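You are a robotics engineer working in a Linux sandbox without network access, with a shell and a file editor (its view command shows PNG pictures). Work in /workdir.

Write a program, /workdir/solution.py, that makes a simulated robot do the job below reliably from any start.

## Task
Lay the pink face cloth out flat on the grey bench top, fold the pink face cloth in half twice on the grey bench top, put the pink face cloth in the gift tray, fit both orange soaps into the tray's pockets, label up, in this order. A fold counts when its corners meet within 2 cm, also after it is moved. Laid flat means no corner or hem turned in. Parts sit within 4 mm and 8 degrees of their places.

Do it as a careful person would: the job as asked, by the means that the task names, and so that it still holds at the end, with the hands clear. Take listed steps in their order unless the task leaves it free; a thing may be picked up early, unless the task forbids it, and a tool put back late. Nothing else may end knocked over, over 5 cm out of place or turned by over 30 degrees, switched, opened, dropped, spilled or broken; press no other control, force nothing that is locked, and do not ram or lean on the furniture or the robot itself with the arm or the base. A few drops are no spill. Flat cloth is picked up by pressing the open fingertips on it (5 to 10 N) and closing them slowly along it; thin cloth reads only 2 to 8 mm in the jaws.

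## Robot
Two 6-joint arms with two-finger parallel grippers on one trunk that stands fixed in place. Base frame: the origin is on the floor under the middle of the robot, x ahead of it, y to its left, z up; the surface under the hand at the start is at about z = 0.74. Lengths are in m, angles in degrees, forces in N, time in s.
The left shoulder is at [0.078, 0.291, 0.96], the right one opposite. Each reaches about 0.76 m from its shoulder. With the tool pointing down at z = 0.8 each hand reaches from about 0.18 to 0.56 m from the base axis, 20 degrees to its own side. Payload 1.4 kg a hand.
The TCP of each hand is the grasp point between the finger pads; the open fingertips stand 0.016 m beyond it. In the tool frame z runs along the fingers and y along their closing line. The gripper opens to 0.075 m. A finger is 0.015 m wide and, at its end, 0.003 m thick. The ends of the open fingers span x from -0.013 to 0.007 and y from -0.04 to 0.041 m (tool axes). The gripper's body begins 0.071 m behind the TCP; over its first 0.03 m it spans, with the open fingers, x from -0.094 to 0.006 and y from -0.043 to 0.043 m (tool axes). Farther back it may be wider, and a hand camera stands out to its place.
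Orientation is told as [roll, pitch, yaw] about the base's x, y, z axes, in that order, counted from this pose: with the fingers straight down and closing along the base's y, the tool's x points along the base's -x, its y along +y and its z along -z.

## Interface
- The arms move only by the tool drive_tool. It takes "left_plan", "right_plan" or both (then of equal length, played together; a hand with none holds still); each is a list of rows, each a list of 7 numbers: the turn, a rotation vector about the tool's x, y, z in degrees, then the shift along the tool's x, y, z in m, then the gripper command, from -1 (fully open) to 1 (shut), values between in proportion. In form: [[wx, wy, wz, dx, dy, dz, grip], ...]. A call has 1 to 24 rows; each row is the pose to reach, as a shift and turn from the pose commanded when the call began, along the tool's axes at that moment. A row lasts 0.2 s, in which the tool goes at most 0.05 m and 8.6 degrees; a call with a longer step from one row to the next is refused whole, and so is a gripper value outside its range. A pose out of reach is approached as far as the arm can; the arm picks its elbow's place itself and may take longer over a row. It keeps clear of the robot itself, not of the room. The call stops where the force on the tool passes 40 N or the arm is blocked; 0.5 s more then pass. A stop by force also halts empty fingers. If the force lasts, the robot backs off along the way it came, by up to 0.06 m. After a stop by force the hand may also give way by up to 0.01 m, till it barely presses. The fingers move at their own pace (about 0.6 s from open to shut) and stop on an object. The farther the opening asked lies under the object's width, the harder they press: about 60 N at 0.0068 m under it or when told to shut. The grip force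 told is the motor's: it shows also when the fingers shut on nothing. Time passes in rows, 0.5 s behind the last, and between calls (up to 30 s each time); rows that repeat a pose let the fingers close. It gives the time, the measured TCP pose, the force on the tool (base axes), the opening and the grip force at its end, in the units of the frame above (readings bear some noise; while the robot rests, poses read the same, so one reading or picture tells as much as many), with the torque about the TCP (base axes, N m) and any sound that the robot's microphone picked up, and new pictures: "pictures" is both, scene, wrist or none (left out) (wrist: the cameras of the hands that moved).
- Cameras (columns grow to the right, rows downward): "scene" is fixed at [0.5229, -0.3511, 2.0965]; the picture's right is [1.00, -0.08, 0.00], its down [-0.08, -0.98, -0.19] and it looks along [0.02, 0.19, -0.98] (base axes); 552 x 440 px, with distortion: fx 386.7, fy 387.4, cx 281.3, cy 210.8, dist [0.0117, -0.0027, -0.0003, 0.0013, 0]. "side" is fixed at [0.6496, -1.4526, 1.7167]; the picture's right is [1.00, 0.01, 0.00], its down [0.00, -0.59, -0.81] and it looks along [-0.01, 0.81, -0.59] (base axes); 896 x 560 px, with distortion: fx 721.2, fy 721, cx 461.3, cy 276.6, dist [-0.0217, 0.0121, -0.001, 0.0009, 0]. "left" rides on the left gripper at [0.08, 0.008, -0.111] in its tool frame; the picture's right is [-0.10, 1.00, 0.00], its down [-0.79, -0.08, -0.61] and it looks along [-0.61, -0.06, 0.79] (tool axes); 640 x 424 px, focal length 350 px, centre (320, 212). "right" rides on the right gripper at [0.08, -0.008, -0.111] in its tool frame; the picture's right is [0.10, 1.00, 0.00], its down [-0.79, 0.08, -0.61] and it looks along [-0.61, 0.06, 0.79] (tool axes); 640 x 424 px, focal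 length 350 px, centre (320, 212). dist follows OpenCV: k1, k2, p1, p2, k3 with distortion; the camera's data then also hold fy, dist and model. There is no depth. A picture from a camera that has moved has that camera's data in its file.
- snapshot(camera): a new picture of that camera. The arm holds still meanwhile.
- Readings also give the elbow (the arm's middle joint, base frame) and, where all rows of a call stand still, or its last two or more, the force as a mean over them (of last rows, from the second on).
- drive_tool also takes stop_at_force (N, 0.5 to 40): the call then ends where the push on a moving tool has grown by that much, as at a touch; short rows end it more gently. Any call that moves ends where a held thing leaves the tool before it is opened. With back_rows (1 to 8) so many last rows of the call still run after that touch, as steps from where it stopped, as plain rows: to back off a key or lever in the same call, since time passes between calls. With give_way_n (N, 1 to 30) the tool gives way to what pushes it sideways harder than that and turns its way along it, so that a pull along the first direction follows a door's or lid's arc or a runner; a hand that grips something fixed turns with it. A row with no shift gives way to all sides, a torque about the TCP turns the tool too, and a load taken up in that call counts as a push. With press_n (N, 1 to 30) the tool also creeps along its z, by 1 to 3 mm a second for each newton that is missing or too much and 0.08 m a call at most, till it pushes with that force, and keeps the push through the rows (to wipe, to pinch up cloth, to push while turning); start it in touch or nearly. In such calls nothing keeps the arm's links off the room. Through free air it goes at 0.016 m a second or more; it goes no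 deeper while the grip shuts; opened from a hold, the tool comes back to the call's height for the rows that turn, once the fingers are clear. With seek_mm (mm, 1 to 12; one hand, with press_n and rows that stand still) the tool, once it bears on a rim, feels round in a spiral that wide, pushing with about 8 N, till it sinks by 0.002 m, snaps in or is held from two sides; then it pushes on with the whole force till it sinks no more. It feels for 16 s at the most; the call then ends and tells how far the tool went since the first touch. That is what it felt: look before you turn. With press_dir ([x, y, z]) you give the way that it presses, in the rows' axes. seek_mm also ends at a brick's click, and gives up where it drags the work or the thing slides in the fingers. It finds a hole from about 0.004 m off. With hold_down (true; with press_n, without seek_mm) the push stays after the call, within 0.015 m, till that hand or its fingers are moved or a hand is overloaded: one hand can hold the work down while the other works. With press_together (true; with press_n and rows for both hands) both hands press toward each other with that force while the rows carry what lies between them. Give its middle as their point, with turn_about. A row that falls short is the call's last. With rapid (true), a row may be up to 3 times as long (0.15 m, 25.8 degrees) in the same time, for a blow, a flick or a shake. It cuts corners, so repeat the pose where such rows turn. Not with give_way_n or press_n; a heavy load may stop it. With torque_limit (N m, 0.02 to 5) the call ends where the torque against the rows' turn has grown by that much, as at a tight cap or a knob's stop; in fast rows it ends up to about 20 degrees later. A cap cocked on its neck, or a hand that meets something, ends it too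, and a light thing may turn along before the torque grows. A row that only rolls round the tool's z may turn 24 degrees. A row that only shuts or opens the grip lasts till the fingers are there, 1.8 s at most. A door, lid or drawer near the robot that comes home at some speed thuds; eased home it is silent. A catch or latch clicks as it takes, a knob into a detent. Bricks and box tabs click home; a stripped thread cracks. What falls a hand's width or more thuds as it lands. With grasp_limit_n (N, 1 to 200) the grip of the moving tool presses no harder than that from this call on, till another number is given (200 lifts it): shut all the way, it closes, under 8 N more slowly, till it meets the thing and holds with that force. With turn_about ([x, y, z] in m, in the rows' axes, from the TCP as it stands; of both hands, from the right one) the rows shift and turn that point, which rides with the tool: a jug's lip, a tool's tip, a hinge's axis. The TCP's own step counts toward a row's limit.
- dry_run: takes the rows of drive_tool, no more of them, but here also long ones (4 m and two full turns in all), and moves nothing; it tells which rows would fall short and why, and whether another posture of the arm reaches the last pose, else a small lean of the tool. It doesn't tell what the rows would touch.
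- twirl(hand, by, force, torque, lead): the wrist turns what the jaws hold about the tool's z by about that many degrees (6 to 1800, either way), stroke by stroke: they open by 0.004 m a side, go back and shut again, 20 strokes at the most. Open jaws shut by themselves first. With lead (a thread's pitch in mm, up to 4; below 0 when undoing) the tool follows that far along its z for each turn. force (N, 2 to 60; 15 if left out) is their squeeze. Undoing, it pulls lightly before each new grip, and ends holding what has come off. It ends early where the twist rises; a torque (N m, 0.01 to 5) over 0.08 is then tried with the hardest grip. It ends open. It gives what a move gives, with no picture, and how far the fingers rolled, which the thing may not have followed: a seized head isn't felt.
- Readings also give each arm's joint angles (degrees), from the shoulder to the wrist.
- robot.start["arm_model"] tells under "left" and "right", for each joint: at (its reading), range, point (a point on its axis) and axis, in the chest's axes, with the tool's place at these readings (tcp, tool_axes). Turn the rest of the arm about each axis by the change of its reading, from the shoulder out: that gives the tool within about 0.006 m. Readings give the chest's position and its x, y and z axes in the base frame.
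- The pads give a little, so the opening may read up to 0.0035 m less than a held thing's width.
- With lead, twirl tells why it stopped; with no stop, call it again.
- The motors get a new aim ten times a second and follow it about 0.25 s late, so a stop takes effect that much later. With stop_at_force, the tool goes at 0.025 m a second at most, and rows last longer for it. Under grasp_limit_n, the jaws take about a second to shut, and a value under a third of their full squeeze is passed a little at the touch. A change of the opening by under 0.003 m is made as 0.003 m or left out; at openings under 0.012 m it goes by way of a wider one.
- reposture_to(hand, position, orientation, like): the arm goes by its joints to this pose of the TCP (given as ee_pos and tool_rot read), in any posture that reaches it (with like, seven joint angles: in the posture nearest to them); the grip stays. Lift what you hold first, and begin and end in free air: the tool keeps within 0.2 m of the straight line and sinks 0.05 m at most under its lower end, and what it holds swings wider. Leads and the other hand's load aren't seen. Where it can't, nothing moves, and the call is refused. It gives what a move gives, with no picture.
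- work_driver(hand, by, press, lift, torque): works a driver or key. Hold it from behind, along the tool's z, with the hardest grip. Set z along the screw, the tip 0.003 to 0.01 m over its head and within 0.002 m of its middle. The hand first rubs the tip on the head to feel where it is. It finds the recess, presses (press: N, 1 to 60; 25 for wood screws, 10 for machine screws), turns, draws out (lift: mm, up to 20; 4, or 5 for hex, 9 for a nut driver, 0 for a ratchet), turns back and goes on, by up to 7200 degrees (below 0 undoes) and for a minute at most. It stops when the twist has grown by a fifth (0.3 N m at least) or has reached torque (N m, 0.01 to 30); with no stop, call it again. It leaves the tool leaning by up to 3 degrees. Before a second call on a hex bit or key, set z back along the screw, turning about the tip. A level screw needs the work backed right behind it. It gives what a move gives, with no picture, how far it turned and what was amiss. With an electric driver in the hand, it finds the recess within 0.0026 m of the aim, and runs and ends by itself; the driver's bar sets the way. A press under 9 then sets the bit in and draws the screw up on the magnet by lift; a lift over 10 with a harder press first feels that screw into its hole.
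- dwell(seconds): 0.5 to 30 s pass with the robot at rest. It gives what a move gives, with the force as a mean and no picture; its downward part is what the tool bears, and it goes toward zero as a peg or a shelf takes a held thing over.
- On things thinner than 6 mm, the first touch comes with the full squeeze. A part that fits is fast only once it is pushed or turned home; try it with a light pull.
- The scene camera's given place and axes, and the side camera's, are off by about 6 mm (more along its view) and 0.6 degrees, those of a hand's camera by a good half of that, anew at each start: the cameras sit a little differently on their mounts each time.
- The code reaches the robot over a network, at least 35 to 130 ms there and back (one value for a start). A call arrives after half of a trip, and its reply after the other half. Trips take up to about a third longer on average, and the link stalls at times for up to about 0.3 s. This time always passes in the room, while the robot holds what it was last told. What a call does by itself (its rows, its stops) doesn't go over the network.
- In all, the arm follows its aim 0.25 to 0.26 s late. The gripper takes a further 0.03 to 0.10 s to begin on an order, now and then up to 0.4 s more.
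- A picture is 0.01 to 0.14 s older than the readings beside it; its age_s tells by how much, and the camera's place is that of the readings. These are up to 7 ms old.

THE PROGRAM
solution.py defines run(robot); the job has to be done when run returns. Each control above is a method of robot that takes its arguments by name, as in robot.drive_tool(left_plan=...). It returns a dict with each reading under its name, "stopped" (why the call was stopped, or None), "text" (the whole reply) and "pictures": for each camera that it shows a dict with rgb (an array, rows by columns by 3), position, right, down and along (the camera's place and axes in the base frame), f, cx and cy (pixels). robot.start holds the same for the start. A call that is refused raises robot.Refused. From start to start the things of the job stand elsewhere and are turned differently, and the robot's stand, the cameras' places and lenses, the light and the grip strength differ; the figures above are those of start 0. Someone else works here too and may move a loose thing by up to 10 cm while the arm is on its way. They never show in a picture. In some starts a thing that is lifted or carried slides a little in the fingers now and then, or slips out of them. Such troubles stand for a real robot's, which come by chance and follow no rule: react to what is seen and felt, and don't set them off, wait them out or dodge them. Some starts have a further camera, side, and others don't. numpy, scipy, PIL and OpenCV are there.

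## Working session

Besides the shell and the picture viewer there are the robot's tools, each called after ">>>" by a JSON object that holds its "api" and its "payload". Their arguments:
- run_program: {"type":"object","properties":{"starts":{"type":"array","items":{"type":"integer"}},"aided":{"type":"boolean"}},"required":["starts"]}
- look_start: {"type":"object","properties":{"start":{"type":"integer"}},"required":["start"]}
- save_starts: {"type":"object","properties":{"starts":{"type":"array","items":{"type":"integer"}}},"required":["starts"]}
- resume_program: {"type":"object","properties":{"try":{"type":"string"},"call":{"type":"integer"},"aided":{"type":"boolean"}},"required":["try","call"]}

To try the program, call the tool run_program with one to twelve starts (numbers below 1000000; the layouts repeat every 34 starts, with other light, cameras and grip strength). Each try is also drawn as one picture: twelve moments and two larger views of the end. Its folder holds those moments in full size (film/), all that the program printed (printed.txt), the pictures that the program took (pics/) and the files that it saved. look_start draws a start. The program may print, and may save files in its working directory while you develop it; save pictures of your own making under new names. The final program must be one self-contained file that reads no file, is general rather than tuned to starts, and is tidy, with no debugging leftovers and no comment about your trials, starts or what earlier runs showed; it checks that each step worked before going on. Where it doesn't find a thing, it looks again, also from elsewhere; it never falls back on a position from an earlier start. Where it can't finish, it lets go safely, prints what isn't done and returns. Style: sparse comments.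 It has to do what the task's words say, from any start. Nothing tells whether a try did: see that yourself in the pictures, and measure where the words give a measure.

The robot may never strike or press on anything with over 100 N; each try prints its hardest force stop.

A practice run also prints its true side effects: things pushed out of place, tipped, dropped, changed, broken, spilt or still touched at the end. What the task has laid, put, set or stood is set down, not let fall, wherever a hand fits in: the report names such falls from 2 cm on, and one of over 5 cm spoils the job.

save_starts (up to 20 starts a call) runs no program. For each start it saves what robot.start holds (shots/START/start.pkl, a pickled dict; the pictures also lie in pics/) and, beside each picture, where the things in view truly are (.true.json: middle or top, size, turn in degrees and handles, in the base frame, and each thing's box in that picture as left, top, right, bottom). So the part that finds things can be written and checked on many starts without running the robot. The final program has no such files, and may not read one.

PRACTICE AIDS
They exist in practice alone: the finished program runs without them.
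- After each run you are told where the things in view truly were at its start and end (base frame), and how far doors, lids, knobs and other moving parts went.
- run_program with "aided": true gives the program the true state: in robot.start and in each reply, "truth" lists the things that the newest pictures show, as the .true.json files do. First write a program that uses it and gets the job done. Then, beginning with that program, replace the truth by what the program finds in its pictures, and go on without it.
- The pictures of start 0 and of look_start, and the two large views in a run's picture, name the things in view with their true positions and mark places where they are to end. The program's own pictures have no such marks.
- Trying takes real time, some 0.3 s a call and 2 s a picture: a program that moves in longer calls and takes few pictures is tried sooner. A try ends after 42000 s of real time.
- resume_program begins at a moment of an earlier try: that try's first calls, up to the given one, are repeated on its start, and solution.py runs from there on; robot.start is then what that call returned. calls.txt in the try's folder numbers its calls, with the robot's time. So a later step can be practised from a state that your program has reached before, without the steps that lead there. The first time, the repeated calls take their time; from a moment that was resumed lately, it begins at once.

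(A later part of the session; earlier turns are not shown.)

```bash
cd /workdir; cat src/x45.py; cat src/x44.py | head -50; sed -n 160,175p runs/075_start784/calls.txt; cat runs/075_start784/shots.json; grep -n "level left\|gauge l\|LEVEL l" runs/075_start784/log.txt; sed -n 110,268p src/b_vision.py
```

```text
def run(robot):
    try:
        rig, job, o = setup(robot)
        quad, u, v = job.frame_of(o, job.spine); c = quad.mean(0)
        dev_state('start', u, v); log('u', bearing(u))
        inward = unit(u - v); at = quad[0] + 0.033 * inward
        cost, R, hand = min(((*g, h) for h in HANDS for g in grasps(h, at, across(inward), 60)[:1]), key=lambda g: g[0])
        log(hand, cost)
        spot = Spot(at, quad[0], R)
        ok = job.skim(o.points, {hand: spot}, 4, BED_LEVEL)
        rig.stay([hand], pictures='wrist')
        s = SIGN[hand]; turn = {hand: tool(0)}
        far, near = job.place(0.1, -0.1 * s), job.place(0.1, 0.13 * s)
        job.carry({hand: [(at, 0.12)]}, {hand: spot.R}, pictures='wrist'); dev_state('up', u, v)
        job.carry({hand: [(at, 0.33), (far, 0.35)]}, turn, 0.035, hold=4); rig.fixed_view(); dev_side(rig); dev_state('hang', u, v)
        job.carry({hand: [(far, 0.27), (far + 0.25 * (near - far), 0.15), (far + 0.6 * (near - far), 0.06), (near, 0.015)]}, turn, 0.03)
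        job.let_go(); o = job.look(); dev_side(rig)
    except Exception: log('  | EXC',traceback.format_exc()[-600:])
    log('END',NOW[0])
def run(robot):
    try:
        rig, job, o = setup(robot); hand = 'right'
        quad, u, v = job.frame_of(o, job.spine); c = quad.mean(0)
        dev_state('start', u, v); log('u', bearing(u))
        at = (quad[1] + quad[0]) / 2 + 0.042 * u
        level = 0.012
        for k in range(4):
            R = grasps(hand, at + job.shift[hand], [(bearing(u) - 90, 0)], 20)[0][1]
            spot = Spot(at, at, R)
            ok = job.hover(o.points, {hand: spot}, 0.05, 3, 0.06) if k == 0 else job.carry({hand: [(at, 0.04, 0.05)]}, {hand: R})
            job.carry({hand: [(at, BED_LEVEL + level, 0.05)]}, {hand: R}, 0.008, hold=1); dev_show(rig, hand, 'at')
            job.carry({hand: [(at, BED_LEVEL + level, w) for w in np.linspace(0.05, 0.013, 9)] + [(at, BED_LEVEL + level, 0)]}, {hand: R}, hold=3, pictures='wrist')
            job.carry({hand: [(at, 0.05)]}, {hand: R}, pictures='wrist'); dev_state('held', u, v); log('level', level, rig.width(hand))
            if 0.0062 < rig.width(hand) < 0.0098: break
            level += 0.004 if rig.width(hand) > 0.008 else -0.004
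            job.carry({hand: [(at, 0.025), (at, 0.025, 0.05)]}, {hand: R}, hold=1)
        w = left_of(job.ahead); turn = {hand: tool(0)}
        far, near = job.place(0.08, 0.1), job.place(0.08, -0.11)
        job.carry({hand: [(at + 0.03 * u, 0.12)]}, {hand: spot.R}, pictures='wrist'); dev_state('up', u, v)
        job.carry({hand: [(at + 0.06 * u, 0.3), (far, 0.3)]}, turn, 0.035, hold=4); rig.fixed_view(); dev_side(rig); dev_state('hang', u, v)
        job.carry({hand: [(far, 0.22), (far + 0.25 * (near - far), 0.13), (far + 0.6 * (near - far), 0.05), (near, 0.02)]}, turn, 0.025)
        job.let_go(); o = job.look(); dev_side(rig)
    except Exception: log('  | EXC',traceback.format_exc()[-600:])
    log('END',NOW[0])
160 213.2 s drive_tool
161 214.3 s drive_tool
162 219.2 s drive_tool
163 220.2 s drive_tool
164 220.2 s dry_run
165 223.0 s drive_tool
166 223.0 s dry_run
167 226.4 s drive_tool
168 226.4 s snapshot
169 226.9 s dry_run
170 231.2 s drive_tool
171 232.0 s drive_tool
172 232.1 s dry_run
173 233.6 s drive_tool
174 234.3 s drive_tool
175 234.4 s dry_run
[[147.9, "fold1", [[0.464, 0.027, 0.743], [0.463, 0.011, 0.754], [0.463, 0.272, 0.755], [0.455, 0.287, 0.743]]], [197.7, "fold2", [[0.463, 0.036, 0.743], [0.464, 0.023, 0.747], [0.458, 0.023, 0.758], [0.459, 0.05, 0.769]]], [214.3, "pressed", [[0.464, 0.037, 0.743], [0.465, 0.025, 0.749], [0.459, 0.026, 0.76], [0.454, 0.052, 0.774]]], [220.2, "held", [[0.458, 0.067, 0.743], [0.464, 0.069, 0.753], [0.461, 0.065, 0.762], [0.459, 0.06, 0.778]]], [232.0, "d0", [[0.563, -0.187, 0.928], [0.57, -0.184, 0.935], [0.566, -0.187, 0.944], [0.564, -0.192, 0.96]]], [234.3, "d1", [[0.563, -0.187, 0.876], [0.57, -0.184, 0.883], [0.567, -0.187, 0.892], [0.564, -0.192, 0.908]]], [236.3, "d2", [[0.579, -0.198, 0.85], [0.586, -0.195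, 0.857], [0.582, -0.198, 0.866], [0.58, -0.203, 0.882]]], [238.5, "d3", [[0.597, -0.22, 0.814], [0.605, -0.218, 0.824], [0.601, -0.221, 0.833], [0.599, -0.226, 0.85]]], [240.6, "d4", [[0.616, -0.24, 0.789], [0.624, -0.239, 0.803], [0.621, -0.242, 0.813], [0.618, -0.247, 0.829]]], [243.0, "down", [[0.625, -0.25, 0.772], [0.634, -0.249, 0.788], [0.63, -0.251, 0.799], [0.628, -0.253, 0.815]]], [247.8, "up", [[0.648, -0.254, 0.748], [0.638, -0.281, 0.748], [0.633, -0.286, 0.752], [0.639, -0.27, 0.77]]], [253.2, "stow", [[0.648, -0.254, 0.748], [0.638, -0.281, 0.748], [0.633, -0.286, 0.752], [0.639, -0.27, 0.77]]]]18:  level left -0.5 -0.5
26:  level left -0.8 -1.3
44:  level left 1.3 0.0
49:  gauge l in=2.0 side=-4.1 level=3.0
56:  gauge l in=-0.5 side=-0.6 level=2.8
59:  LEVEL l layers=1 bench=2.5 step=1.9 trim=-2.5
120:  level left -4.7 -4.7
123:  gauge l in=-0.0 side=-3.1 level=6.9
124:  LEVEL l layers=2 bench=-2.2 step=4.6 trim=-2.6
        return ramp(self.yellow, 0.08, 0.18) * ramp(self.red, -0.08, -0.02) * self.seen

    def mean_over(self, level, yaw, *boxes):
        """At each place, the mean level in boxes (x, y, half length, half width) turned by yaw."""
        half = int(max(math.hypot(abs(x) + a, abs(y) + b) for x, y, a, b in boxes) / self.res) + 2
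        xy = np.stack(np.meshgrid(*[np.arange(-half, half + 1) * self.res] * 2), -1)
        u, v = xy @ heading(yaw), xy @ heading(yaw + 90)
        kernel = sum(np.clip(0.5 + np.minimum(a - abs(u - x), b - abs(v - y)) / self.res, 0, 1)
                     for x, y, a, b in boxes)
        return cv2.filter2D(level.astype(np.float32), -1, kernel / kernel.sum(), borderType=cv2.BORDER_CONSTANT)


def ramp(level, start, end):
    return np.clip((level - start) / (end - start), 0, 1)


def fit_line(points):
    middle = points.mean(0)
    return middle, np.linalg.svd(points - middle, full_matrices=False)[2][0]


def crossing(a, b):
    return a[0] + a[1] * np.linalg.solve(np.c_[a[1], -b[1]], b[0] - a[0])[0]


class Corner:
    def __init__(self, index, xy, inward, angle):
        self.index, self.xy, self.inward, self.angle = index, xy, inward, angle


class Outline:
    """The cloth's silhouette: points 2 mm apart, anticlockwise, and its corners."""

    STEP = 0.002

    def __init__(self, points):
        if cv2.contourArea(points.astype(np.float32), True) < 0:
            points = points[::-1]
        points = sum(np.roll(points, k, 0) for k in range(-2, 3)) / 5
        ring = np.vstack([points, points[:1]])
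        run = np.r_[0, np.cumsum(np.linalg.norm(np.diff(ring, axis=0), axis=1))]
        at = np.arange(0, run[-1], self.STEP)
        self.points = np.c_[np.interp(at, run, ring[:, 0]), np.interp(at, run, ring[:, 1])]
        m = cv2.moments((self.points * 1000).astype(np.float32))
        self.area = m['m00'] / 1e6
        self.centre = np.array([m['m10'], m['m01']]) / m['m00'] / 1000
        self.corners = self.find_corners()

    def stretch(self, a, b):
        return self.points[np.arange(a, b + 1) % len(self.points)]

    def find_corners(self):
        pts = self.points
        ahead = np.roll(pts, -14, 0) - np.roll(pts, -3, 0)
        behind = np.roll(pts, 3, 0) - np.roll(pts, 14, 0)
        bend = wrap(np.degrees(np.arctan2(ahead[:, 1], ahead[:, 0]) - np.arctan2(behind[:, 1], behind[:, 0])))
        bend = sum(np.roll(bend, k) for k in range(-3, 4)) / 7
        peak = np.max([np.roll(bend, k) for k in range(-12, 13)], 0)
        corners = []
        for i in np.flatnonzero((bend >= peak) & (bend > 38)):
            inward = unit(unit(ahead[i]) - unit(behind[i]))
            near = self.stretch(i - 6, i + 6)
            k = int(np.argmin(near @ inward))
            corners.append(Corner(i + k - 6, near[k], inward, 180 - bend[i]))
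        return corners

    def between(self, a, b):
        return self.stretch(a.index, a.index + (b.index - a.index) % len(self.points))

    def bulge(self, a, b):
        """How far the outline strays from the straight line from corner a on to corner b."""
        return float(abs((self.between(a, b) - a.xy) @ left_of(unit(b.xy - a.xy))).max())

    def quad(self):
        """The four crossings of the sides of the enclosing rectangle, each side fitted by itself."""
        box = cv2.boxPoints(cv2.minAreaRect((self.points * 1000).astype(np.float32))) / 1000
        if cv2.contourArea(box.astype(np.float32), True) < 0:
            box = box[::-1]
        ends = [int(np.argmin(np.linalg.norm(self.points - c, axis=1))) for c in box]
        lines = []
        for a, b in zip(ends, ends[1:] + ends[:1]):
            side = self.stretch(a, a + (b - a) % len(self.points))
            lines.append(fit_line(side[len(side) // 10:len(side) - len(side) // 10]))
        return np.array([crossing(lines[i - 1], lines[i]) for i in range(4)])

    def is_like(self, other):
        return np.linalg.norm(self.points[::5, None] - other.points, axis=2).min(1).mean() < 0.005

    def is_flat(self):
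        if self.area < 0.955 * CLOTH ** 2:
            return False
        quad = self.quad()
        sides = np.linalg.norm(quad - np.roll(quad, 1, 0), axis=1)
        cut = max(np.linalg.norm(self.points - c, axis=1).min() for c in quad)
        return sides.min() > 0.955 * CLOTH and cut < 0.011

    def is_folded(self, length, width):
        """Whether it is about a rectangle of these shares of the cloth's side."""
        if not -0.04 < self.area / CLOTH ** 2 - length * width < 0.075:
            return False
        quad = self.quad()
        sides = np.sort(np.linalg.norm(quad - np.roll(quad, 1, 0), axis=1))
        return abs(sides - 0.01 - CLOTH * np.repeat([width, length], 2)).max() < 0.035


def find_cloth(view):
    patch = Patch(view, (0.05, -0.85), (1.0, 0.95), 0.0015)
    mask = cv2.morphologyEx(patch.pink(), cv2.MORPH_CLOSE, np.ones((3, 3), np.uint8))
    contours = cv2.findContours(mask, cv2.RETR_EXTERNAL, cv2.CHAIN_APPROX_NONE)[0]
    best, most = None, 0.03
    for contour in contours:
        if 0.006 < cv2.contourArea(contour) * patch.res ** 2 < 1.4 * CLOTH ** 2:
            inside = cv2.drawContours(np.zeros_like(mask), [contour], 0, 1, -1) > 0
            pinkness = np.percentile(patch.red[inside] - patch.yellow[inside], 80)
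            if pinkness > most:
                best, most = contour, pinkness
    return None if best is None else Outline(patch.place(best[:, 0]))


def match_outline(view, points, xy, radius, search, z):
    """Where a hand camera sees the stretch of the outline round xy: the shift, or None."""
    res, half = 0.001, 1.5 * radius + search
    patch = Patch(view, xy - half, xy + half, res, BENCH + z)
    sample = np.where(patch.seen, 2.0 * patch.pink() - 1, 0)
    pad = int(search / res)
    drawn = np.zeros(np.add(sample.shape, 2 * pad), np.uint8)
    cv2.fillPoly(drawn, [np.round(((points - patch.low) / res + pad) * 8).astype(np.int32)], 1, shift=3)
    drawn = 2 * drawn.astype(np.float32) - 1
    shifts = (pad - np.stack(np.meshgrid(np.arange(2 * pad + 1), np.arange(2 * pad + 1)), -1)) * res
    shift = np.zeros(2)
    for spread in (max(radius, 0.8 * search), radius, radius):
        weight = np.exp(-((patch.xy - xy - shift) ** 2).sum(-1) / (2 * spread ** 2)) * patch.seen
        if (weight * (sample > 0)).sum() < 0.03 * weight.sum():
            return None
        score = cv2.matchTemplate(drawn, (sample * weight / weight.sum()).astype(np.float32), cv2.TM_CCORR)
        best = np.unravel_index(np.argmax(score - 0.015 * (shifts ** 2).sum(-1) / search ** 2), score.shape)
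        shift = shifts[best]
    DBG['match'] = round(float(score[best]), 2)  #DEV
    return shift if score[best] > 0.7 and abs(shift).max() < search else None


def span_of(view, xy, way, out, heights):
    """The length of a fold's lower part from its free end to its crease, along the side near xy; or None."""
    span = 0.0
    for ahead, z in zip((way, -way), heights):
        patch = Patch(view, xy - 0.17, xy + 0.17, 0.0008, BENCH + z)
        mask = cv2.morphologyEx(patch.pink(), cv2.MORPH_CLOSE, np.ones((5, 5), np.uint8))
        contours = cv2.findContours(mask, cv2.RETR_EXTERNAL, cv2.CHAIN_APPROX_NONE)[0]
        if not contours:
            return None
        x, y = np.array([ahead, out]) @ (patch.place(max(contours, key=cv2.contourArea)[:, 0]) - xy).T
        end = abs(y - 0.015) < 0.05
        end &= x > x[end].max(initial=0) - 0.02
        depth = y[end].max(initial=0) - y
        lane = end & (depth > 0.025) & (depth < 0.06)
        if not lane.any():
            return None
        span += np.median(x[lane])
    return span
```

```bash
cd /workdir && wc -l src/*.py | tail -70 && cat mk.sh && cat src/e_cloth.py
```

```text
   204 src/a_base.py
   268 src/b_vision.py
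   256 src/c_rig.py
   198 src/d_things.py
   750 src/e_cloth.py
   202 src/f_soap.py
    17 src/g_run.py
    21 src/x10.py
     6 src/x11.py
    38 src/x12.py
    30 src/x13.py
    16 src/x14.py
    34 src/x15.py
    30 src/x16.py
     7 src/x17.py
    14 src/x18.py
    35 src/x19.py
    50 src/x20.py
    33 src/x21.py
    39 src/x22.py
    55 src/x23.py
    22 src/x24.py
    54 src/x25.py
    67 src/x26.py
    56 src/x27.py
    20 src/x28.py
    20 src/x29.py
   105 src/x30.py
     7 src/x31.py
    10 src/x32.py
     8 src/x33.py
    63 src/x34.py
    46 src/x35.py
    15 src/x36.py
     6 src/x37.py
    14 src/x38.py
    32 src/x39.py
    49 src/x40.py
    39 src/x41.py
    63 src/x42.py
    46 src/x43.py
     3 src/x43d.py
    25 src/x44.py
    19 src/x45.py
    11 src/x46.py
    28 src/x47.py
    20 src/x48.py
    15 src/x50.py
    21 src/x9.py
   110 src/z_dev.py
  3297 total
#!/bin/sh
cd /workdir; cat src/a_base.py src/b_vision.py src/c_rig.py $(ls src/d_*.py 2>/dev/null) src/e_cloth.py $(ls src/f_*.py 2>/dev/null) src/z_dev.py keys.py "$@" > solution.py

# ---------------------------------------------------------------- the cloth

# The height of the cloth's silhouette by its layers; 3 stands for a heap.
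EDGE = {1: 0.003, 2: 0.013, 3: 0.009, 4: 0.02}
BED_LEVEL = TRAY[2] + BED[2]
# The packet hangs by its open corner, so it is drawn down along its diagonal: (to the spine, to its left, up).
DESCENT = ((0.06, 0.038, 0.18), (0.06, 0.038, 0.13), (0.053, 0.035, 0.1), (0.034, 0.02, 0.069),
           (0.012, 0.007, 0.046), (0, 0, 0.032), (0, 0, 0.024))
DRAW = 0.0


class Spot:
    """A pinch at `at`, steered by the outline's point `mark`.

    At an edge, one finger pins the cloth there while the other sweeps the edge `inward` against it;
    the hand leans as it closes, so that the sweeping finger stays `step` below the pinning one.
    """

    def __init__(self, at, mark, R, inward=None, step=0.0, trim=0.0):
        self.at, self.mark, self.R, self.inward, self.step, self.trim = at, mark, R, inward, step, trim

    def pads(self, pose, width):
        """The ends of the pinning and of the sweeping finger."""
        p, R = pose
        half = width / 2 * R[:, 1] * np.sign(R[:2, 1] @ self.inward)
        return tips(p, R) + half, tips(p, R) - half

    def stop(self, width, height, rock=0.0):
        """The fingertips' middle at an opening, with the lower one at a height, and the orientation."""
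        if self.inward is None:
            return self.at, height, width, self.R
        lean = self.trim + math.asin(min((self.step + rock) / max(width, 0.016), 0.64))
        R = turn_of(-lean * np.r_[left_of(self.inward), 0]) @ self.R
        back = width / 2 * R[:2, 1] * np.sign(R[:2, 1] @ self.inward)
        return self.at - back, height + width / 2 * abs(R[2, 1]), width, R


def pair_of_grasps(places, options, room):
    """The cheapest orientations for both hands that keep them apart: (cost, orientations), or None."""
    left, right = (options[h][:50] for h in HANDS)
    for cost, *turns in sorted(((a[0] + b[0], a[1], b[1]) for a in left for b in right), key=lambda p: p[0]):
        if gap_between(*[(over(places[h], 0, R), R) for h, R in zip(HANDS, turns)]) > room:
            return cost, dict(zip(HANDS, turns))
    return None


def swing_of(point, centre, to):
    """How far the cloth turns, like a trailer, when it is dragged by a point, and how much it may buckle."""
    angle = wrap(bearing(centre - point) - bearing(point - to))
    left = math.atan(math.tan(math.radians(angle / 2)) * math.exp(-norm(to - point) / 0.25))
    return 2 * math.degrees(left) - angle, max(abs(angle) - 65, 0)


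def landing(tray, turn, off):
    """Where a pinch, `off` the packet's middle, ends on the tray's bed, and the way to the packet's spine."""
    trail = heading(bearing(tray[1][:, 0]) + turn)
    return points_of(tray, BED)[:2] + (off[0] - 0.002) * trail + (off[1] - 0.008) * left_of(trail), trail


def levelled(pose, pivot):
    """A pose that a hand camera saw, rid of the hand's own unknown lean about a point."""
    Q = turn_of(np.cross(pose[1][:, 2], UP))
    return pivot + Q @ (pose[0] - pivot), Q @ pose[1]


class Cloth:
    def __init__(self, rig):
        self.rig = rig
        self.shift = {h: np.zeros(2) for h in HANDS}
        # How much too high each hand reads its height: roughly, and on top of that at the last exact pinch.
        self.lift, self.floor = dict.fromkeys(HANDS, 0.0), dict.fromkeys(HANDS, 0.0)
        self.sighted = set()
        self.tried, self.doubled = [], []
        self.tray = None
        self.near = np.array([0.31, 0.15])
        self.ahead = np.array([1.0, 0.0])
        self.spine = left_of(self.ahead)

    def place(self, x, y):
        """A point of the work area, counted from the middle of its near side."""
        return self.near + x * self.ahead + y * left_of(self.ahead)

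    def look(self):
        """The cloth's outline, with the hands out of the way; also keeps the work area clear of the tray."""
        self.tray = self.rig.search(find_tray, 'the tray')
        outline = self.rig.search(find_cloth, 'the cloth')
        self.near[1] = np.clip(points_of(self.tray, CUBE * TRAY)[:, 1].max() + 0.2, 0.15, 0.26)
        dev_outline(outline)  #DEV
        return outline

    def sight(self, hand, points, mark, radius=0.035, search=0.04, z=0.003):
        """Update where this hand finds what an outline shows; returns the change, or None."""
        change = match_outline(self.rig.hand_view(hand), points + self.shift[hand], mark + self.shift[hand],
                               radius, search if hand in self.sighted else 0.07, z + self.lift[hand])
        log('  sight', hand, None if change is None else (change * 1000).round(), (self.shift[hand] * 1000).round(), DBG.pop('match', ''))  #DEV
        if change is not None:
            self.shift[hand] = self.shift[hand] + change
            self.sighted.add(hand)
            for other in set(HANDS) - self.sighted:
                self.shift[other] = 0.7 * self.shift[hand]
        return change

    def paths(self, ways, turns=None):
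        """Poses that take the fingertips through stops (xy, height, opening, orientation), the wrists leaning apart."""
        paths = {h: [] for h in ways}
        for stops in zip(*ways.values()):
            axis = np.r_[left_of(unit(stops[0][0] - stops[-1][0])), 0]
            for tilt in np.radians(np.arange(0, 25, 2)):
                poses = [leaning(h, stop[0] + self.shift[h], stop[1] + self.lift[h],
                                 turn_of(SIGN[h] * tilt * axis) @ (stop[3] if len(stop) > 3 else turns[h]))
                         for h, stop in zip(ways, stops)]
                if len(poses) < 2 or gap_between(*poses) > 0.028:
                    break
            for hand, pose, stop in zip(ways, poses, stops):
                paths[hand].append((*pose, stop[2] if len(stop) > 2 else None))
        return paths

    def hover(self, shape, spots, width, layers, radius=0.035):
        """Bring the open fingers over the spots as the hands' own cameras see them."""
        rig, height = self.rig, 0.014 + 0.005 * layers

        def above(z):
            return self.paths({h: [s.stop(width, z)] for h, s in spots.items()})

        high = {h: path[0][:2] for h, path in above(height + 0.055).items()}
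        if not rig.travel(high, width, then=above(height + 0.022), hold=1, pictures='wrist'):
            return False
        for look in range(3):
            changes = [self.sight(h, shape, s.mark, radius, z=EDGE[layers]) for h, s in spots.items()]
            if any(c is None for c in changes):
                self.shift, self.sighted = {h: np.zeros(2) for h in HANDS}, set()
                return False
            if look and max(map(norm, changes)) < 0.008:
                break
            if not rig.move(above(height), step=0.012, hold=1, check=True):
                return False
            rig.settle(list(spots), 0.003, 2)
            rig.stay(list(spots), pictures='wrist')
        return True

    def gauge(self, hand, shape, spot, layers):
        """Note the point of the cloth on which the inner finger has come down; returns how far it is off."""
        p, R = self.rig.pose(hand)
        pad = spot.pads((p, R), self.rig.width(hand))[0]
        level = pad[2] + min(0.007 * R[2, 0], -0.013 * R[2, 0]) - BENCH - self.lift[hand]
        self.floor[hand] = level - 0.0015 * layers
        change = self.sight(hand, shape, spot.mark, 0.022, 0.02, level + EDGE[layers] - EDGE[1])
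        if change is not None and layers > 1:
            # The finger's dent bends the edges ahead, so only the nearest one is trusted.
            self.shift[hand] = self.shift[hand] - change + (change @ spot.inward) * spot.inward
        off, spot.at = pad[:2] - self.shift[hand] - spot.at, pad[:2] - self.shift[hand]
        log(f'  gauge {hand[0]} in={off @ spot.inward * 1000:.1f} side={off @ left_of(spot.inward) * 1000:.1f} level={level * 1000:.1f}')  #DEV
        return off

    def is_level(self, hands, width):
        """Learn at what height the fingertips meet the bench; True if that is about where they were meant to."""
        errors = {}
        for hand in hands:
            p, R = self.rig.pose(hand)
            errors[hand] = tips(p, R)[2] - width / 2 * abs(R[2, 1]) - BENCH - self.lift[hand] - 0.0025
            self.lift[hand] = np.clip(self.lift[hand] + errors[hand], -0.02, 0.025)
            log('  level' if abs(errors[hand]) < 0.007 else 'NOTE level', hand, round(1000 * errors[hand], 1), round(1000 * self.lift[hand], 1))  #DEV
        return max(map(abs, errors.values())) < 0.007

    def pinch(self, shape, spots, width, layers=1, exact=False, push=6.0, level=0.0):
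        """Pinch the cloth at the spots; False if it is not there or not caught."""
        rig = self.rig

        def close(hands, widths, lift=0.0, rock=0.0, **options):
            paths = self.paths({h: [s.stop(w, level + lift + 0.001, rock) for w in widths] for h, s in spots.items()})
            return rig.move({h: paths[h] for h in hands}, **options)

        def touch(start, rock, **options):
            close(spots, [width], start, rock, step=0.008)
            close(spots, [width], 0.0, rock, push=4.0, hold=2, **options)
            dev_show(rig, list(spots), 'touch')  #DEV

        def heights(finger):
            return {h: s.pads(rig.pose(h), width)[finger][2] for h, s in spots.items()}

        for tries in range(3):
            if not self.hover(shape, spots, width, layers):
                return False
            if layers == 3:
                break
            touch(0.003, 0.007 * exact)
            if tries == 2 or self.is_level(spots, width):
                break
            rig.rise(spots, 0.06)
        if exact:
            bench, clear = heights(1), 0.01 + 0.005 * layers
            for tries in range(3):
                shifts, wanted = dict(self.shift), {h: s.at for h, s in spots.items()}
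                close(spots, [width], clear, -0.005, step=0.012)
                touch(0.003 * layers, -0.005, pictures='wrist')
                cloth = heights(0)
                offs = {h: self.gauge(h, shape, s, layers) for h, s in spots.items()}
                if tries == 2 or all(abs(offs[h] @ s.inward) < 0.005 and norm(offs[h]) < 0.01 for h, s in spots.items()):
                    break
                log('NOTE again')  #DEV
                close(spots, [width], clear, -0.005, step=0.012)
                for hand, spot in spots.items():
                    spot.at, self.shift[hand] = wanted[hand], shifts[hand] - 0.8 * offs[hand]
            bias = 0.001 if layers < 4 else -0.003
            if layers == 4: bias = VAR.get('bias', bias)  #DEV
            for hand, spot in spots.items():
                spot.trim = np.clip(cloth[hand] - bench[hand] - spot.step - bias, -0.005, 0.005) / width
                log(f'  LEVEL {hand[0]} layers={layers} bench={(bench[hand] - BENCH) * 1000:.1f} step={(cloth[hand] - bench[hand]) * 1000:.1f} trim={math.degrees(spot.trim):.1f}')  #DEV
        elif layers == 3 and not close(spots, [width], step=0.008):
            return False
        # Small changes of the opening get lost, so the last one is large.
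        widths = [*np.linspace(width, 0.013, math.ceil((width - 0.013) / 0.0045) + 1), 0.0012 * exact]
        if not close(spots, widths, push=push, hold=3):
            close(spots, [0], push=push, hold=2)
        dev_show(rig, list(spots), 'pinch')  #DEV
        slack = [h for h in spots if rig.squeeze(h) < 5]
        if slack:
            close(slack, [0.008, 0], push=push, hold=3)
            dev_show(rig, slack, 'regrip')  #DEV
        return all(rig.width(h) > 0.001 for h in spots)

    def carry(self, ways, turns=None, step=0.02, **options):
        """Take the fingertips through their stops; False if the cloth is lost on the way."""
        done = self.rig.move(self.paths(ways, turns), step=step, check=True, **options)
        dev_show(self.rig, list(ways), 'carry')  #DEV
        return done and all(self.rig.width(h) > 0.0008 for h in ways)

    def let_go(self):
        """Bring whatever is held down to the bench, open and lift off."""
        rig, width = self.rig, 0.045
        paths = {}
        for hand in HANDS:
            p, R = rig.arms[hand].goal
            if tips(p, R)[2] > BENCH + 0.045 and 0.0008 < rig.width(hand) < 0.025:
                paths[hand] = [(*leaning(hand, tips(p, R)[:2], 0.04, R), None)]
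        if paths:
            rig.move(paths)
        poses = {h: rig.arms[h].goal for h in HANDS if rig.arms[h].width < 0.025}
        if poses:
            rig.move({h: [(p + f * width / 2 * abs(R[2, 1]) * UP, R, f * width) for f in (0.3, 0.65, 1)]
                      for h, (p, R) in poses.items()}, hold=1)
        rig.rise(HANDS, 0.1)

    def attempt(self, step, *details):
        """Make a step, let go whatever comes of it, and look again."""
        if NOW[0] > VAR['cap']: raise TimeoutError  #DEV
        try:
            step(*details)
        except (Failed, self.rig.robot.Refused) as why:
            print(f'A step was cut short: {why}')
            log('NOTE cut short', why)  #DEV
        self.let_go()
        return self.look()

    # Spreading

    def staleness(self, xy):
        return sum(norm(xy - old) < 0.03 for old in self.tried[-10:] + 4 * self.doubled)

    def hems(self, outline):
        """Pairs of corners that may be the ends of one hem: (doubt, corner, next corner), the likeliest first."""
        corners = [c for c in outline.corners if sum(norm(c.xy - old) < 0.045 for old in self.doubled) < 2]
        found = []
        for i, a in enumerate(corners):
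            for b in (corners[(i + k) % len(corners)] for k in (1, 2, 3)[:len(corners) - 1]):
                length = norm(b.xy - a.xy)
                doubt = (abs(length - CLOTH) + outline.bulge(a, b)
                         + 0.002 * (max(a.angle - 100, 0) + max(b.angle - 100, 0)))
< truncated lines 324-549 >
...r hand in hands:
            out = left_of(way) * SIGN[hand]
            heights = self.lift[hand] + self.floor[hand] + np.array([0.001 + 0.004 * layers, 0.011 * layers])
            spans.append(span_of(self.rig.hand_view(hand), tips(*self.rig.pose(hand))[:2], way, out, heights))
        log('  SPAN', [s and round(1000 * s, 1) for s in spans], 0)  #DEV
        return None if None in spans else np.array(spans)

    def lay_on(self, shape, marks, ends, turns, way, layers, stages):
        """Bring held edges down on `ends` by sight, steeply so that nothing slides, and let them unroll.

        Each stage is (stops, search, trust, spans, gains). The cameras look along the hem and judge that
        distance poorly, so it counts only by a share. The crease is steered to `spans` from the far edge.
        The gains are for its place, for its slant, and for taking back what earlier stages have pulled.
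        """
        rig, start, side, ends, pulled = self.rig, dict(self.shift), left_of(way), dict(ends), 0.0

        def approach(*stops, **options):
            return self.carry({h: [(xy - x * way, self.floor[h] + z) for x, z in stops] for h, xy in ends.items()},
                              turns, 0.015, hold=1, **options)

        for stops, search, trust, wanted, gains in stages:
            if not approach(*stops):
                break
            if search < 0.03:
                rig.settle(list(ends), 0.002, 2)
            rig.stay(list(ends), pictures='wrist')
            before = dict(self.shift)
            for hand in ends:
                self.sight(hand, shape, marks[hand], 0.022, search, self.floor[hand] + EDGE[layers] + 0.001)
            seen = np.array([self.shift[h] - start[h] for h in ends])
            # Where the lower layer has swung round, the upper one unrolls aslant.
            swing = (seen[0] - seen[1]) @ way + 0.021 if len(seen) > 1 else 0.0
            aside = trust * np.clip(seen.mean(0) @ side + 0.22 * swing, -0.025, 0.025)
            log('  ASIDE', round(1000 * swing), (seen @ side * 1000).round(), round(1000 * aside))  #DEV
            for hand, change in zip(ends, seen):
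                self.shift[hand] = self.shift[hand] + (aside - change @ side) * side
            spans = self.spans(ends, way, layers) if wanted else None
            if spans is not None and abs(spans - wanted).max() < 0.025:
                lag, moved = spans - wanted, np.mean([self.shift[h] - before[h] for h in ends], 0) @ way
                pull = gains[0] * lag.mean() - moved - gains[2] * pulled
                slant, pulled = gains[1] * np.clip(lag[0] - lag[-1], -0.01, 0.01), pulled + pull
                ends = {h: xy + (pull + SIGN[h] * slant) * way - 0.3 * slant * side for h, xy in ends.items()}
            dev_track('lay', self, *VAR['uv'])  #DEV
        else:
            level = 0.003 + 0.005 * layers
            pins = {h: Spot(xy - 0.003 * way, None, tool(yaw_of(turns[h]), pitch_of(turns[h])), -way)
                    for h, xy in ends.items()}
            if approach((0.005, 0.018 + 0.008 * layers), (0, 0.004 + 0.008 * layers)):
                dev_phase(self, 'low', layers)  #DEV
                self.carry({h: [(*s.stop(0.006, self.floor[h] + level)[:2], None, s.R)] for h, s in pins.items()},
                           None, 0.008, hold=1)
                dev_phase(self, 'pin', layers)  #DEV
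                self.unroll(pins, level, 0.04 + 0.006 * layers, -0.3, 0.03 * (layers == 1))
        self.shift = start

    def first_fold(self, outline):
        """Lift the near hem till the rest has slid closer, then lay it on the far hem."""
        log('FOLD1')  #DEV
        quad, u, v = self.frame_of(outline)
        dev_order(quad); VAR['uv'] = u, v  #DEV
        spots = self.near_corners(outline)
        if not self.pinch(quad, spots, 0.048, exact=True):
            return
        slid, ends = quad - 0.115 * u, {}
        marks, turns = dict(zip(HANDS, slid[:1:-1])), {h: s.R for h, s in spots.items()}
        for hand, spot in spots.items():
            grip = spot.at - spot.mark
            short = grip @ u + 0.0052 + 0.0068 * SIGN[hand]
            # The upper layer is set off to the right, as the inner layers creep out in the second fold.
            ends[hand] = marks[hand] - short * u + (grip @ v - 0.016) * v
            log('BITE', hand, round(1000 * grip @ u), round(1000 * grip @ v), self.rig.width(hand))  #DEV
        if self.carry({h: [(s.at + 0.003 * u, 0.03), (s.at - 0.04 * u, 0.145)] for h, s in spots.items()}, turns):
            self.lay_on(slid, marks, ends, turns, u, 1,
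                        [([(0.101, 0.085), (0.091, 0.06)], 0.06, 0.4, None, None),
                         ([(0.062, 0.075), (0.04, 0.068)], 0.04, 0.9, (0.1307, 0.138), (1.3, 0.25, 0)),
                         ([(0.04, 0.068)], 0.03, 0.95, (0.1302, 0.136), (1.2, 0.25, 0)),
                         ([(0.022, 0.055), (0.015, 0.044)], 0.02, 0.95, (0.1252, 0.128), (0.6, 0.5, 0)),
                         ([(0.012, 0.04)], 0.02, 0.95, (0.1247, 0.127), (1.3, 0.25, 0.42))])

    def drift(self, quad, u, v, R):
        """How much farther ahead the left hand finds the first crease at its right end than at its left one."""
        ahead = []
        for corner, inward in ((quad[1], v), (quad[0], -v)):
            spot = Spot(corner + 0.04 * inward + 0.035 * u, corner + 0.035 * inward, R)
            if not self.hover(quad, {'left': spot}, 0.053, 4, 0.03):
                return 0.0
            ahead.append(self.shift['left'] @ u)
        log('DRIFT', round(1000 * (ahead[0] - ahead[1]), 1))  #DEV
        return np.clip(ahead[0] - ahead[1], -0.012, 0.012)

    def second_fold(self, outline, least):
        """Lay the strip's left end on its right one, if the jaws hold a thickness of at `least` that."""
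        log('FOLD2')  #DEV
        rig, hand, bite, inset = self.rig, 'left', 0.039, 0.05
        quad, u, v = self.frame_of(outline)
        VAR['uv'] = u, v  #DEV
        left, right = unit(quad[0] - quad[3]), unit(quad[1] - quad[2])
        edge, end = quad[3] + inset * left, quad[2] + inset * right
        turns = self.steady(hand, (edge, bearing(u), 0), (end + bite * v, bearing(u), 0), least=0)
        if not turns:
            return self.slide(quad, self.place(0.09, 0))
        spot = Spot(edge - bite * v, quad[3] + 0.5 * inset * left, turns[0], -v, 0.006)
        drift = self.drift(quad, u, v, turns[0])
        if not self.pinch(quad, {hand: spot}, bite + 0.014, 2, True, push=8.0):
            return
        # The hand keeps its distance from the first crease.
        crease = unit(quad[0] - quad[1])
        end = spot.at + ((end + edge - 2 * spot.at) @ v + 0.0025) * crease + (0.55 * drift + 0.002) * u
        rise = [(spot.at + f * (end - spot.at), z) for f, z in ((0.3, 0.085), (0.45, 0.095))]
        if (self.carry({hand: [(spot.at - 0.004 * v, 0.025, None, spot.stop(0, 0)[3])]}) and rig.width(hand) > least
                and self.carry({hand: rise}, {hand: turns[0]}) and rig.width(hand) > least):
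            self.lay_on(quad, {hand: quad[2]}, {hand: end}, {hand: turns[1]}, -v, 2,
                        [([(0.062, 0.096)], 0.06, 0.2, None, None),
                         ([(0.042, 0.088), (0.022, 0.07)], 0.04, 0.2, (0.1352,), (0.9, 0, 0)),
                         ([(0.011, 0.053)], 0.02, 0.2, (0.1312,), (1.0, 0, 0))])
        else:
            log('NOTE thin', rig.width(hand))  #DEV
            # The lower layer is slipping out: draw the end back taut and let it settle.
            self.carry({hand: [(spot.at + 0.008 * v, 0.04, None, turns[0])]})
            self.carry({hand: [(spot.at + 0.02 * v, 0.04, 0.04), (spot.at + 0.035 * v, 0.05, 0.06)]},
                       {hand: turns[0]}, 0.008)

    # Stowing

    def slide(self, quad, to):
        """Press the open fingers on the folded cloth and shift it as a whole."""
        log('SLIDE', quad.mean(0), to)  #DEV
        at = quad.mean(0)
        for hand in sorted(HANDS, key=lambda h: norm(at - base_of(h)[:2])):
            yaw = bearing(at - base_of(hand)[:2])
            turns = self.steady(hand, (at, yaw, 0), (to, yaw, 0))
            if turns:
                break
        else:
            raise Failed('the folded cloth is out of reach')
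        turn = {hand: turns[0]}
        if (self.hover(quad, {hand: Spot(at, at, turns[0])}, 0.056, 4, 0.07)
                and self.carry({hand: [(at, 0.012)]}, turn, 0.01)
                and self.carry({hand: [(at, 0.009)]}, turn, push=5.0, hold=1)):
            self.carry({hand: [(to, 0.009)]}, turn, 0.01, push=5.0, hold=1)

    def in_tray(self, points):
        return (points - self.tray[0][:2]) @ self.tray[1][:2, :2]

    def overhang(self, points):
        """How far the points reach beyond the tray's bed."""
        return abs(self.in_tray(points) - BED[:2]).max() - HALF_BED

    def stow_plan(self, at, inward, off):
        """How best to pinch the packet at a place and land it: (orientation, turn in the tray), or None."""
        hand, plans, yaw = 'right', [], bearing(inward) - 90
        poses = (at - 0.025 * inward, yaw, 8), (at, yaw, 40)
        for turn in (0, 90, 180, 270):
            end, trail = landing(self.tray, turn, off)
            azimuth, final = bearing(end - base_of(hand)[:2]), bearing(trail) - 90
            if abs(wrap(final - azimuth)) < 100:
                both = self.steady(hand, *poses, (end, final, 35), (end + 0.06 * trail, final, 40),
                                   (end - 0.025 * trail, final, 10), least=-4)
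                turns = both or self.steady(hand, *poses, least=-4)
                if turns:
                    pitch = pitch_of(turns[0])
                    plans.append((abs(pitch) + 50 * (not both) + 0.1 * abs(wrap(final - yaw)), tool(yaw, pitch), turn))
        log('  plans', [(round(c), round(pitch_of(R)), t) for c, R, t in plans])  #DEV
        return min(plans, key=lambda p: p[0])[1:] if plans else None

    def stow(self, outline, least):
        """Scoop the packet up beside its open corner and draw it down into the tray."""
        log('STOW')  #DEV
        rig, hand, bite = self.rig, 'right', 0.054
        quad, u, v = self.frame_of(outline, self.spine)
        at, axes = quad[1] + 0.02 * unit(quad[0] - quad[1]) + bite * u, np.array([u, v])
        plan = self.stow_plan(at, u, axes @ (at - quad.mean(0)))
        if not plan:
            return self.slide(quad, self.place(0.06, -0.07))
        R, turn = plan
        spot = Spot(at, quad[1] + 0.02 * v, R, u, 0.012)

        def goal(tray):
            end, trail = landing(tray, turn, axes @ (spot.at - quad.mean(0)))
            return Spot(end, None, rz(math.radians(bearing(trail) - bearing(u))) @ R, trail, 0.008, spot.trim)

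        def down(*stops, **options):
            return self.carry({hand: [(end.at + x * end.inward + y * left_of(end.inward),
                                       self.floor[hand] + BED_LEVEL + z, None,
                                       end.stop(0, 0, 0.004 * (z > 0.03))[3]) for x, y, z in stops]}, **options)

        # The tray is sighted by the hand that is to land the packet, while its view is still free.
        end = goal(self.tray)
        above = self.paths({hand: [((end.at + points_of(self.tray, BED)[:2]) / 2, 0.13)]}, {hand: end.R})
        rig.travel({hand: above[hand][0][:2]}, 0.06, hold=1, pictures='wrist')
        shift = np.r_[self.shift[hand], 0]
        seen = sight_tray(rig.hand_view(hand), (self.tray[0] + shift, self.tray[1]), 0.8)
        seen = seen and levelled(seen, tips(*rig.pose(hand)))
        log('  tray', None if seen is None else (seen[0] - self.tray[0] - shift) * 1000, DBG); DBG.clear()  #DEV
        if not self.pinch(quad, {hand: spot}, bite + 0.018, 4, True, 8.0):
            return
        rig.stay([hand], pictures='wrist'); dev_state('held', u, v)  #DEV
        if rig.width(hand) < least:
            log('NOTE thin', rig.width(hand))  #DEV
            return self.unroll({hand: spot}, 0.013, bite + 0.012)
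        end = goal(self.tray if seen is None else (seen[0] - np.r_[self.shift[hand], 0], seen[1]))
        if not (self.carry({hand: [(spot.at + x * u, z) for x, z in ((0.005, 0.045), (0.025, 0.095), (0.03, 0.18))]},
                           {hand: spot.stop(0, 0)[3]})
                and down(DESCENT[0], step=0.025, hold=1)):
            return
        now = find_tray(rig.fixed_view(), 0.5)
        log('  tray now', None if now is None else (now[0] - self.tray[0]) * 1000, DBG); DBG.clear()  #DEV
        if now is not None and norm(now[0] - self.tray[0]) > 0.03:
            anew = goal((now[0], now[1]))
            if norm(anew.at - end.at) > 0.025:
                log('NOTE tray moved', anew.at - end.at)  #DEV
                end = anew
                down(DESCENT[0], step=0.025, hold=1)
        if VAR.get('watch'): return VAR['watch'](self, down, end, bite)  #DEV
        if down(*DESCENT[1:-2], step=0.012) and down(*DESCENT[-2:], step=0.01, hold=1):
            self.spine = end.inward
            rig.stay([hand], pictures='wrist'); dev_state('down', self.spine, left_of(self.spine))  #DEV
            self.unroll({hand: end}, 0.015 + BED_LEVEL, bite + 0.012, draw=DRAW)
            rig.stay([hand], pictures='wrist')  #DEV
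            VAR['landed'] = end, self.tray if seen is None else (seen[0] - np.r_[self.shift[hand], 0], seen[1])  #DEV

    # The whole

    def fold(self, outline):
        """Fold the flat cloth twice."""
        outline = self.attempt(self.first_fold, outline)
        dev_state('fold1', *VAR['uv'])  #DEV
        for least in (0.0058, 0.0058, 0.0058, 0.003, 0.003):
            if not outline.is_folded(1, 0.5):
                break
            self.spine = left_of(self.frame_of(outline)[1])
            outline = self.attempt(self.second_fold, outline, least)
            dev_state('fold2', self.spine, left_of(self.spine))  #DEV
        return outline

    def put_in(self, outline):
        """Stow the packet as long as it lies folded on the bench."""
        for least in (0.007, 0.007, 0.007, 0.005, 0.005):
            if not outline.is_folded(0.5, 0.5) or self.touches_tray(outline):
                break
            outline = self.attempt(self.stow, outline, least)
            dev_state('stow', self.spine, left_of(self.spine)); dev_tray(self, outline)  #DEV
        return outline

    def touches_tray(self, outline):
        return (abs(self.in_tray(outline.points)) < TRAY[:2] - 0.004).all(1).any()

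    def finish(self):
        """Spread, fold and stow the cloth, beginning anew whenever it comes undone."""
        outline = self.look()
        for rounds in range(8):
            outline = self.spread(outline, rounds and outline.area < 0.56 * CLOTH ** 2)
            outline = self.put_in(self.fold(outline))
            if outline.is_folded(0.5, 0.5) and self.overhang(outline.points) < 0.012:
                return
        raise Failed('the cloth does not lie folded in the tray')
```

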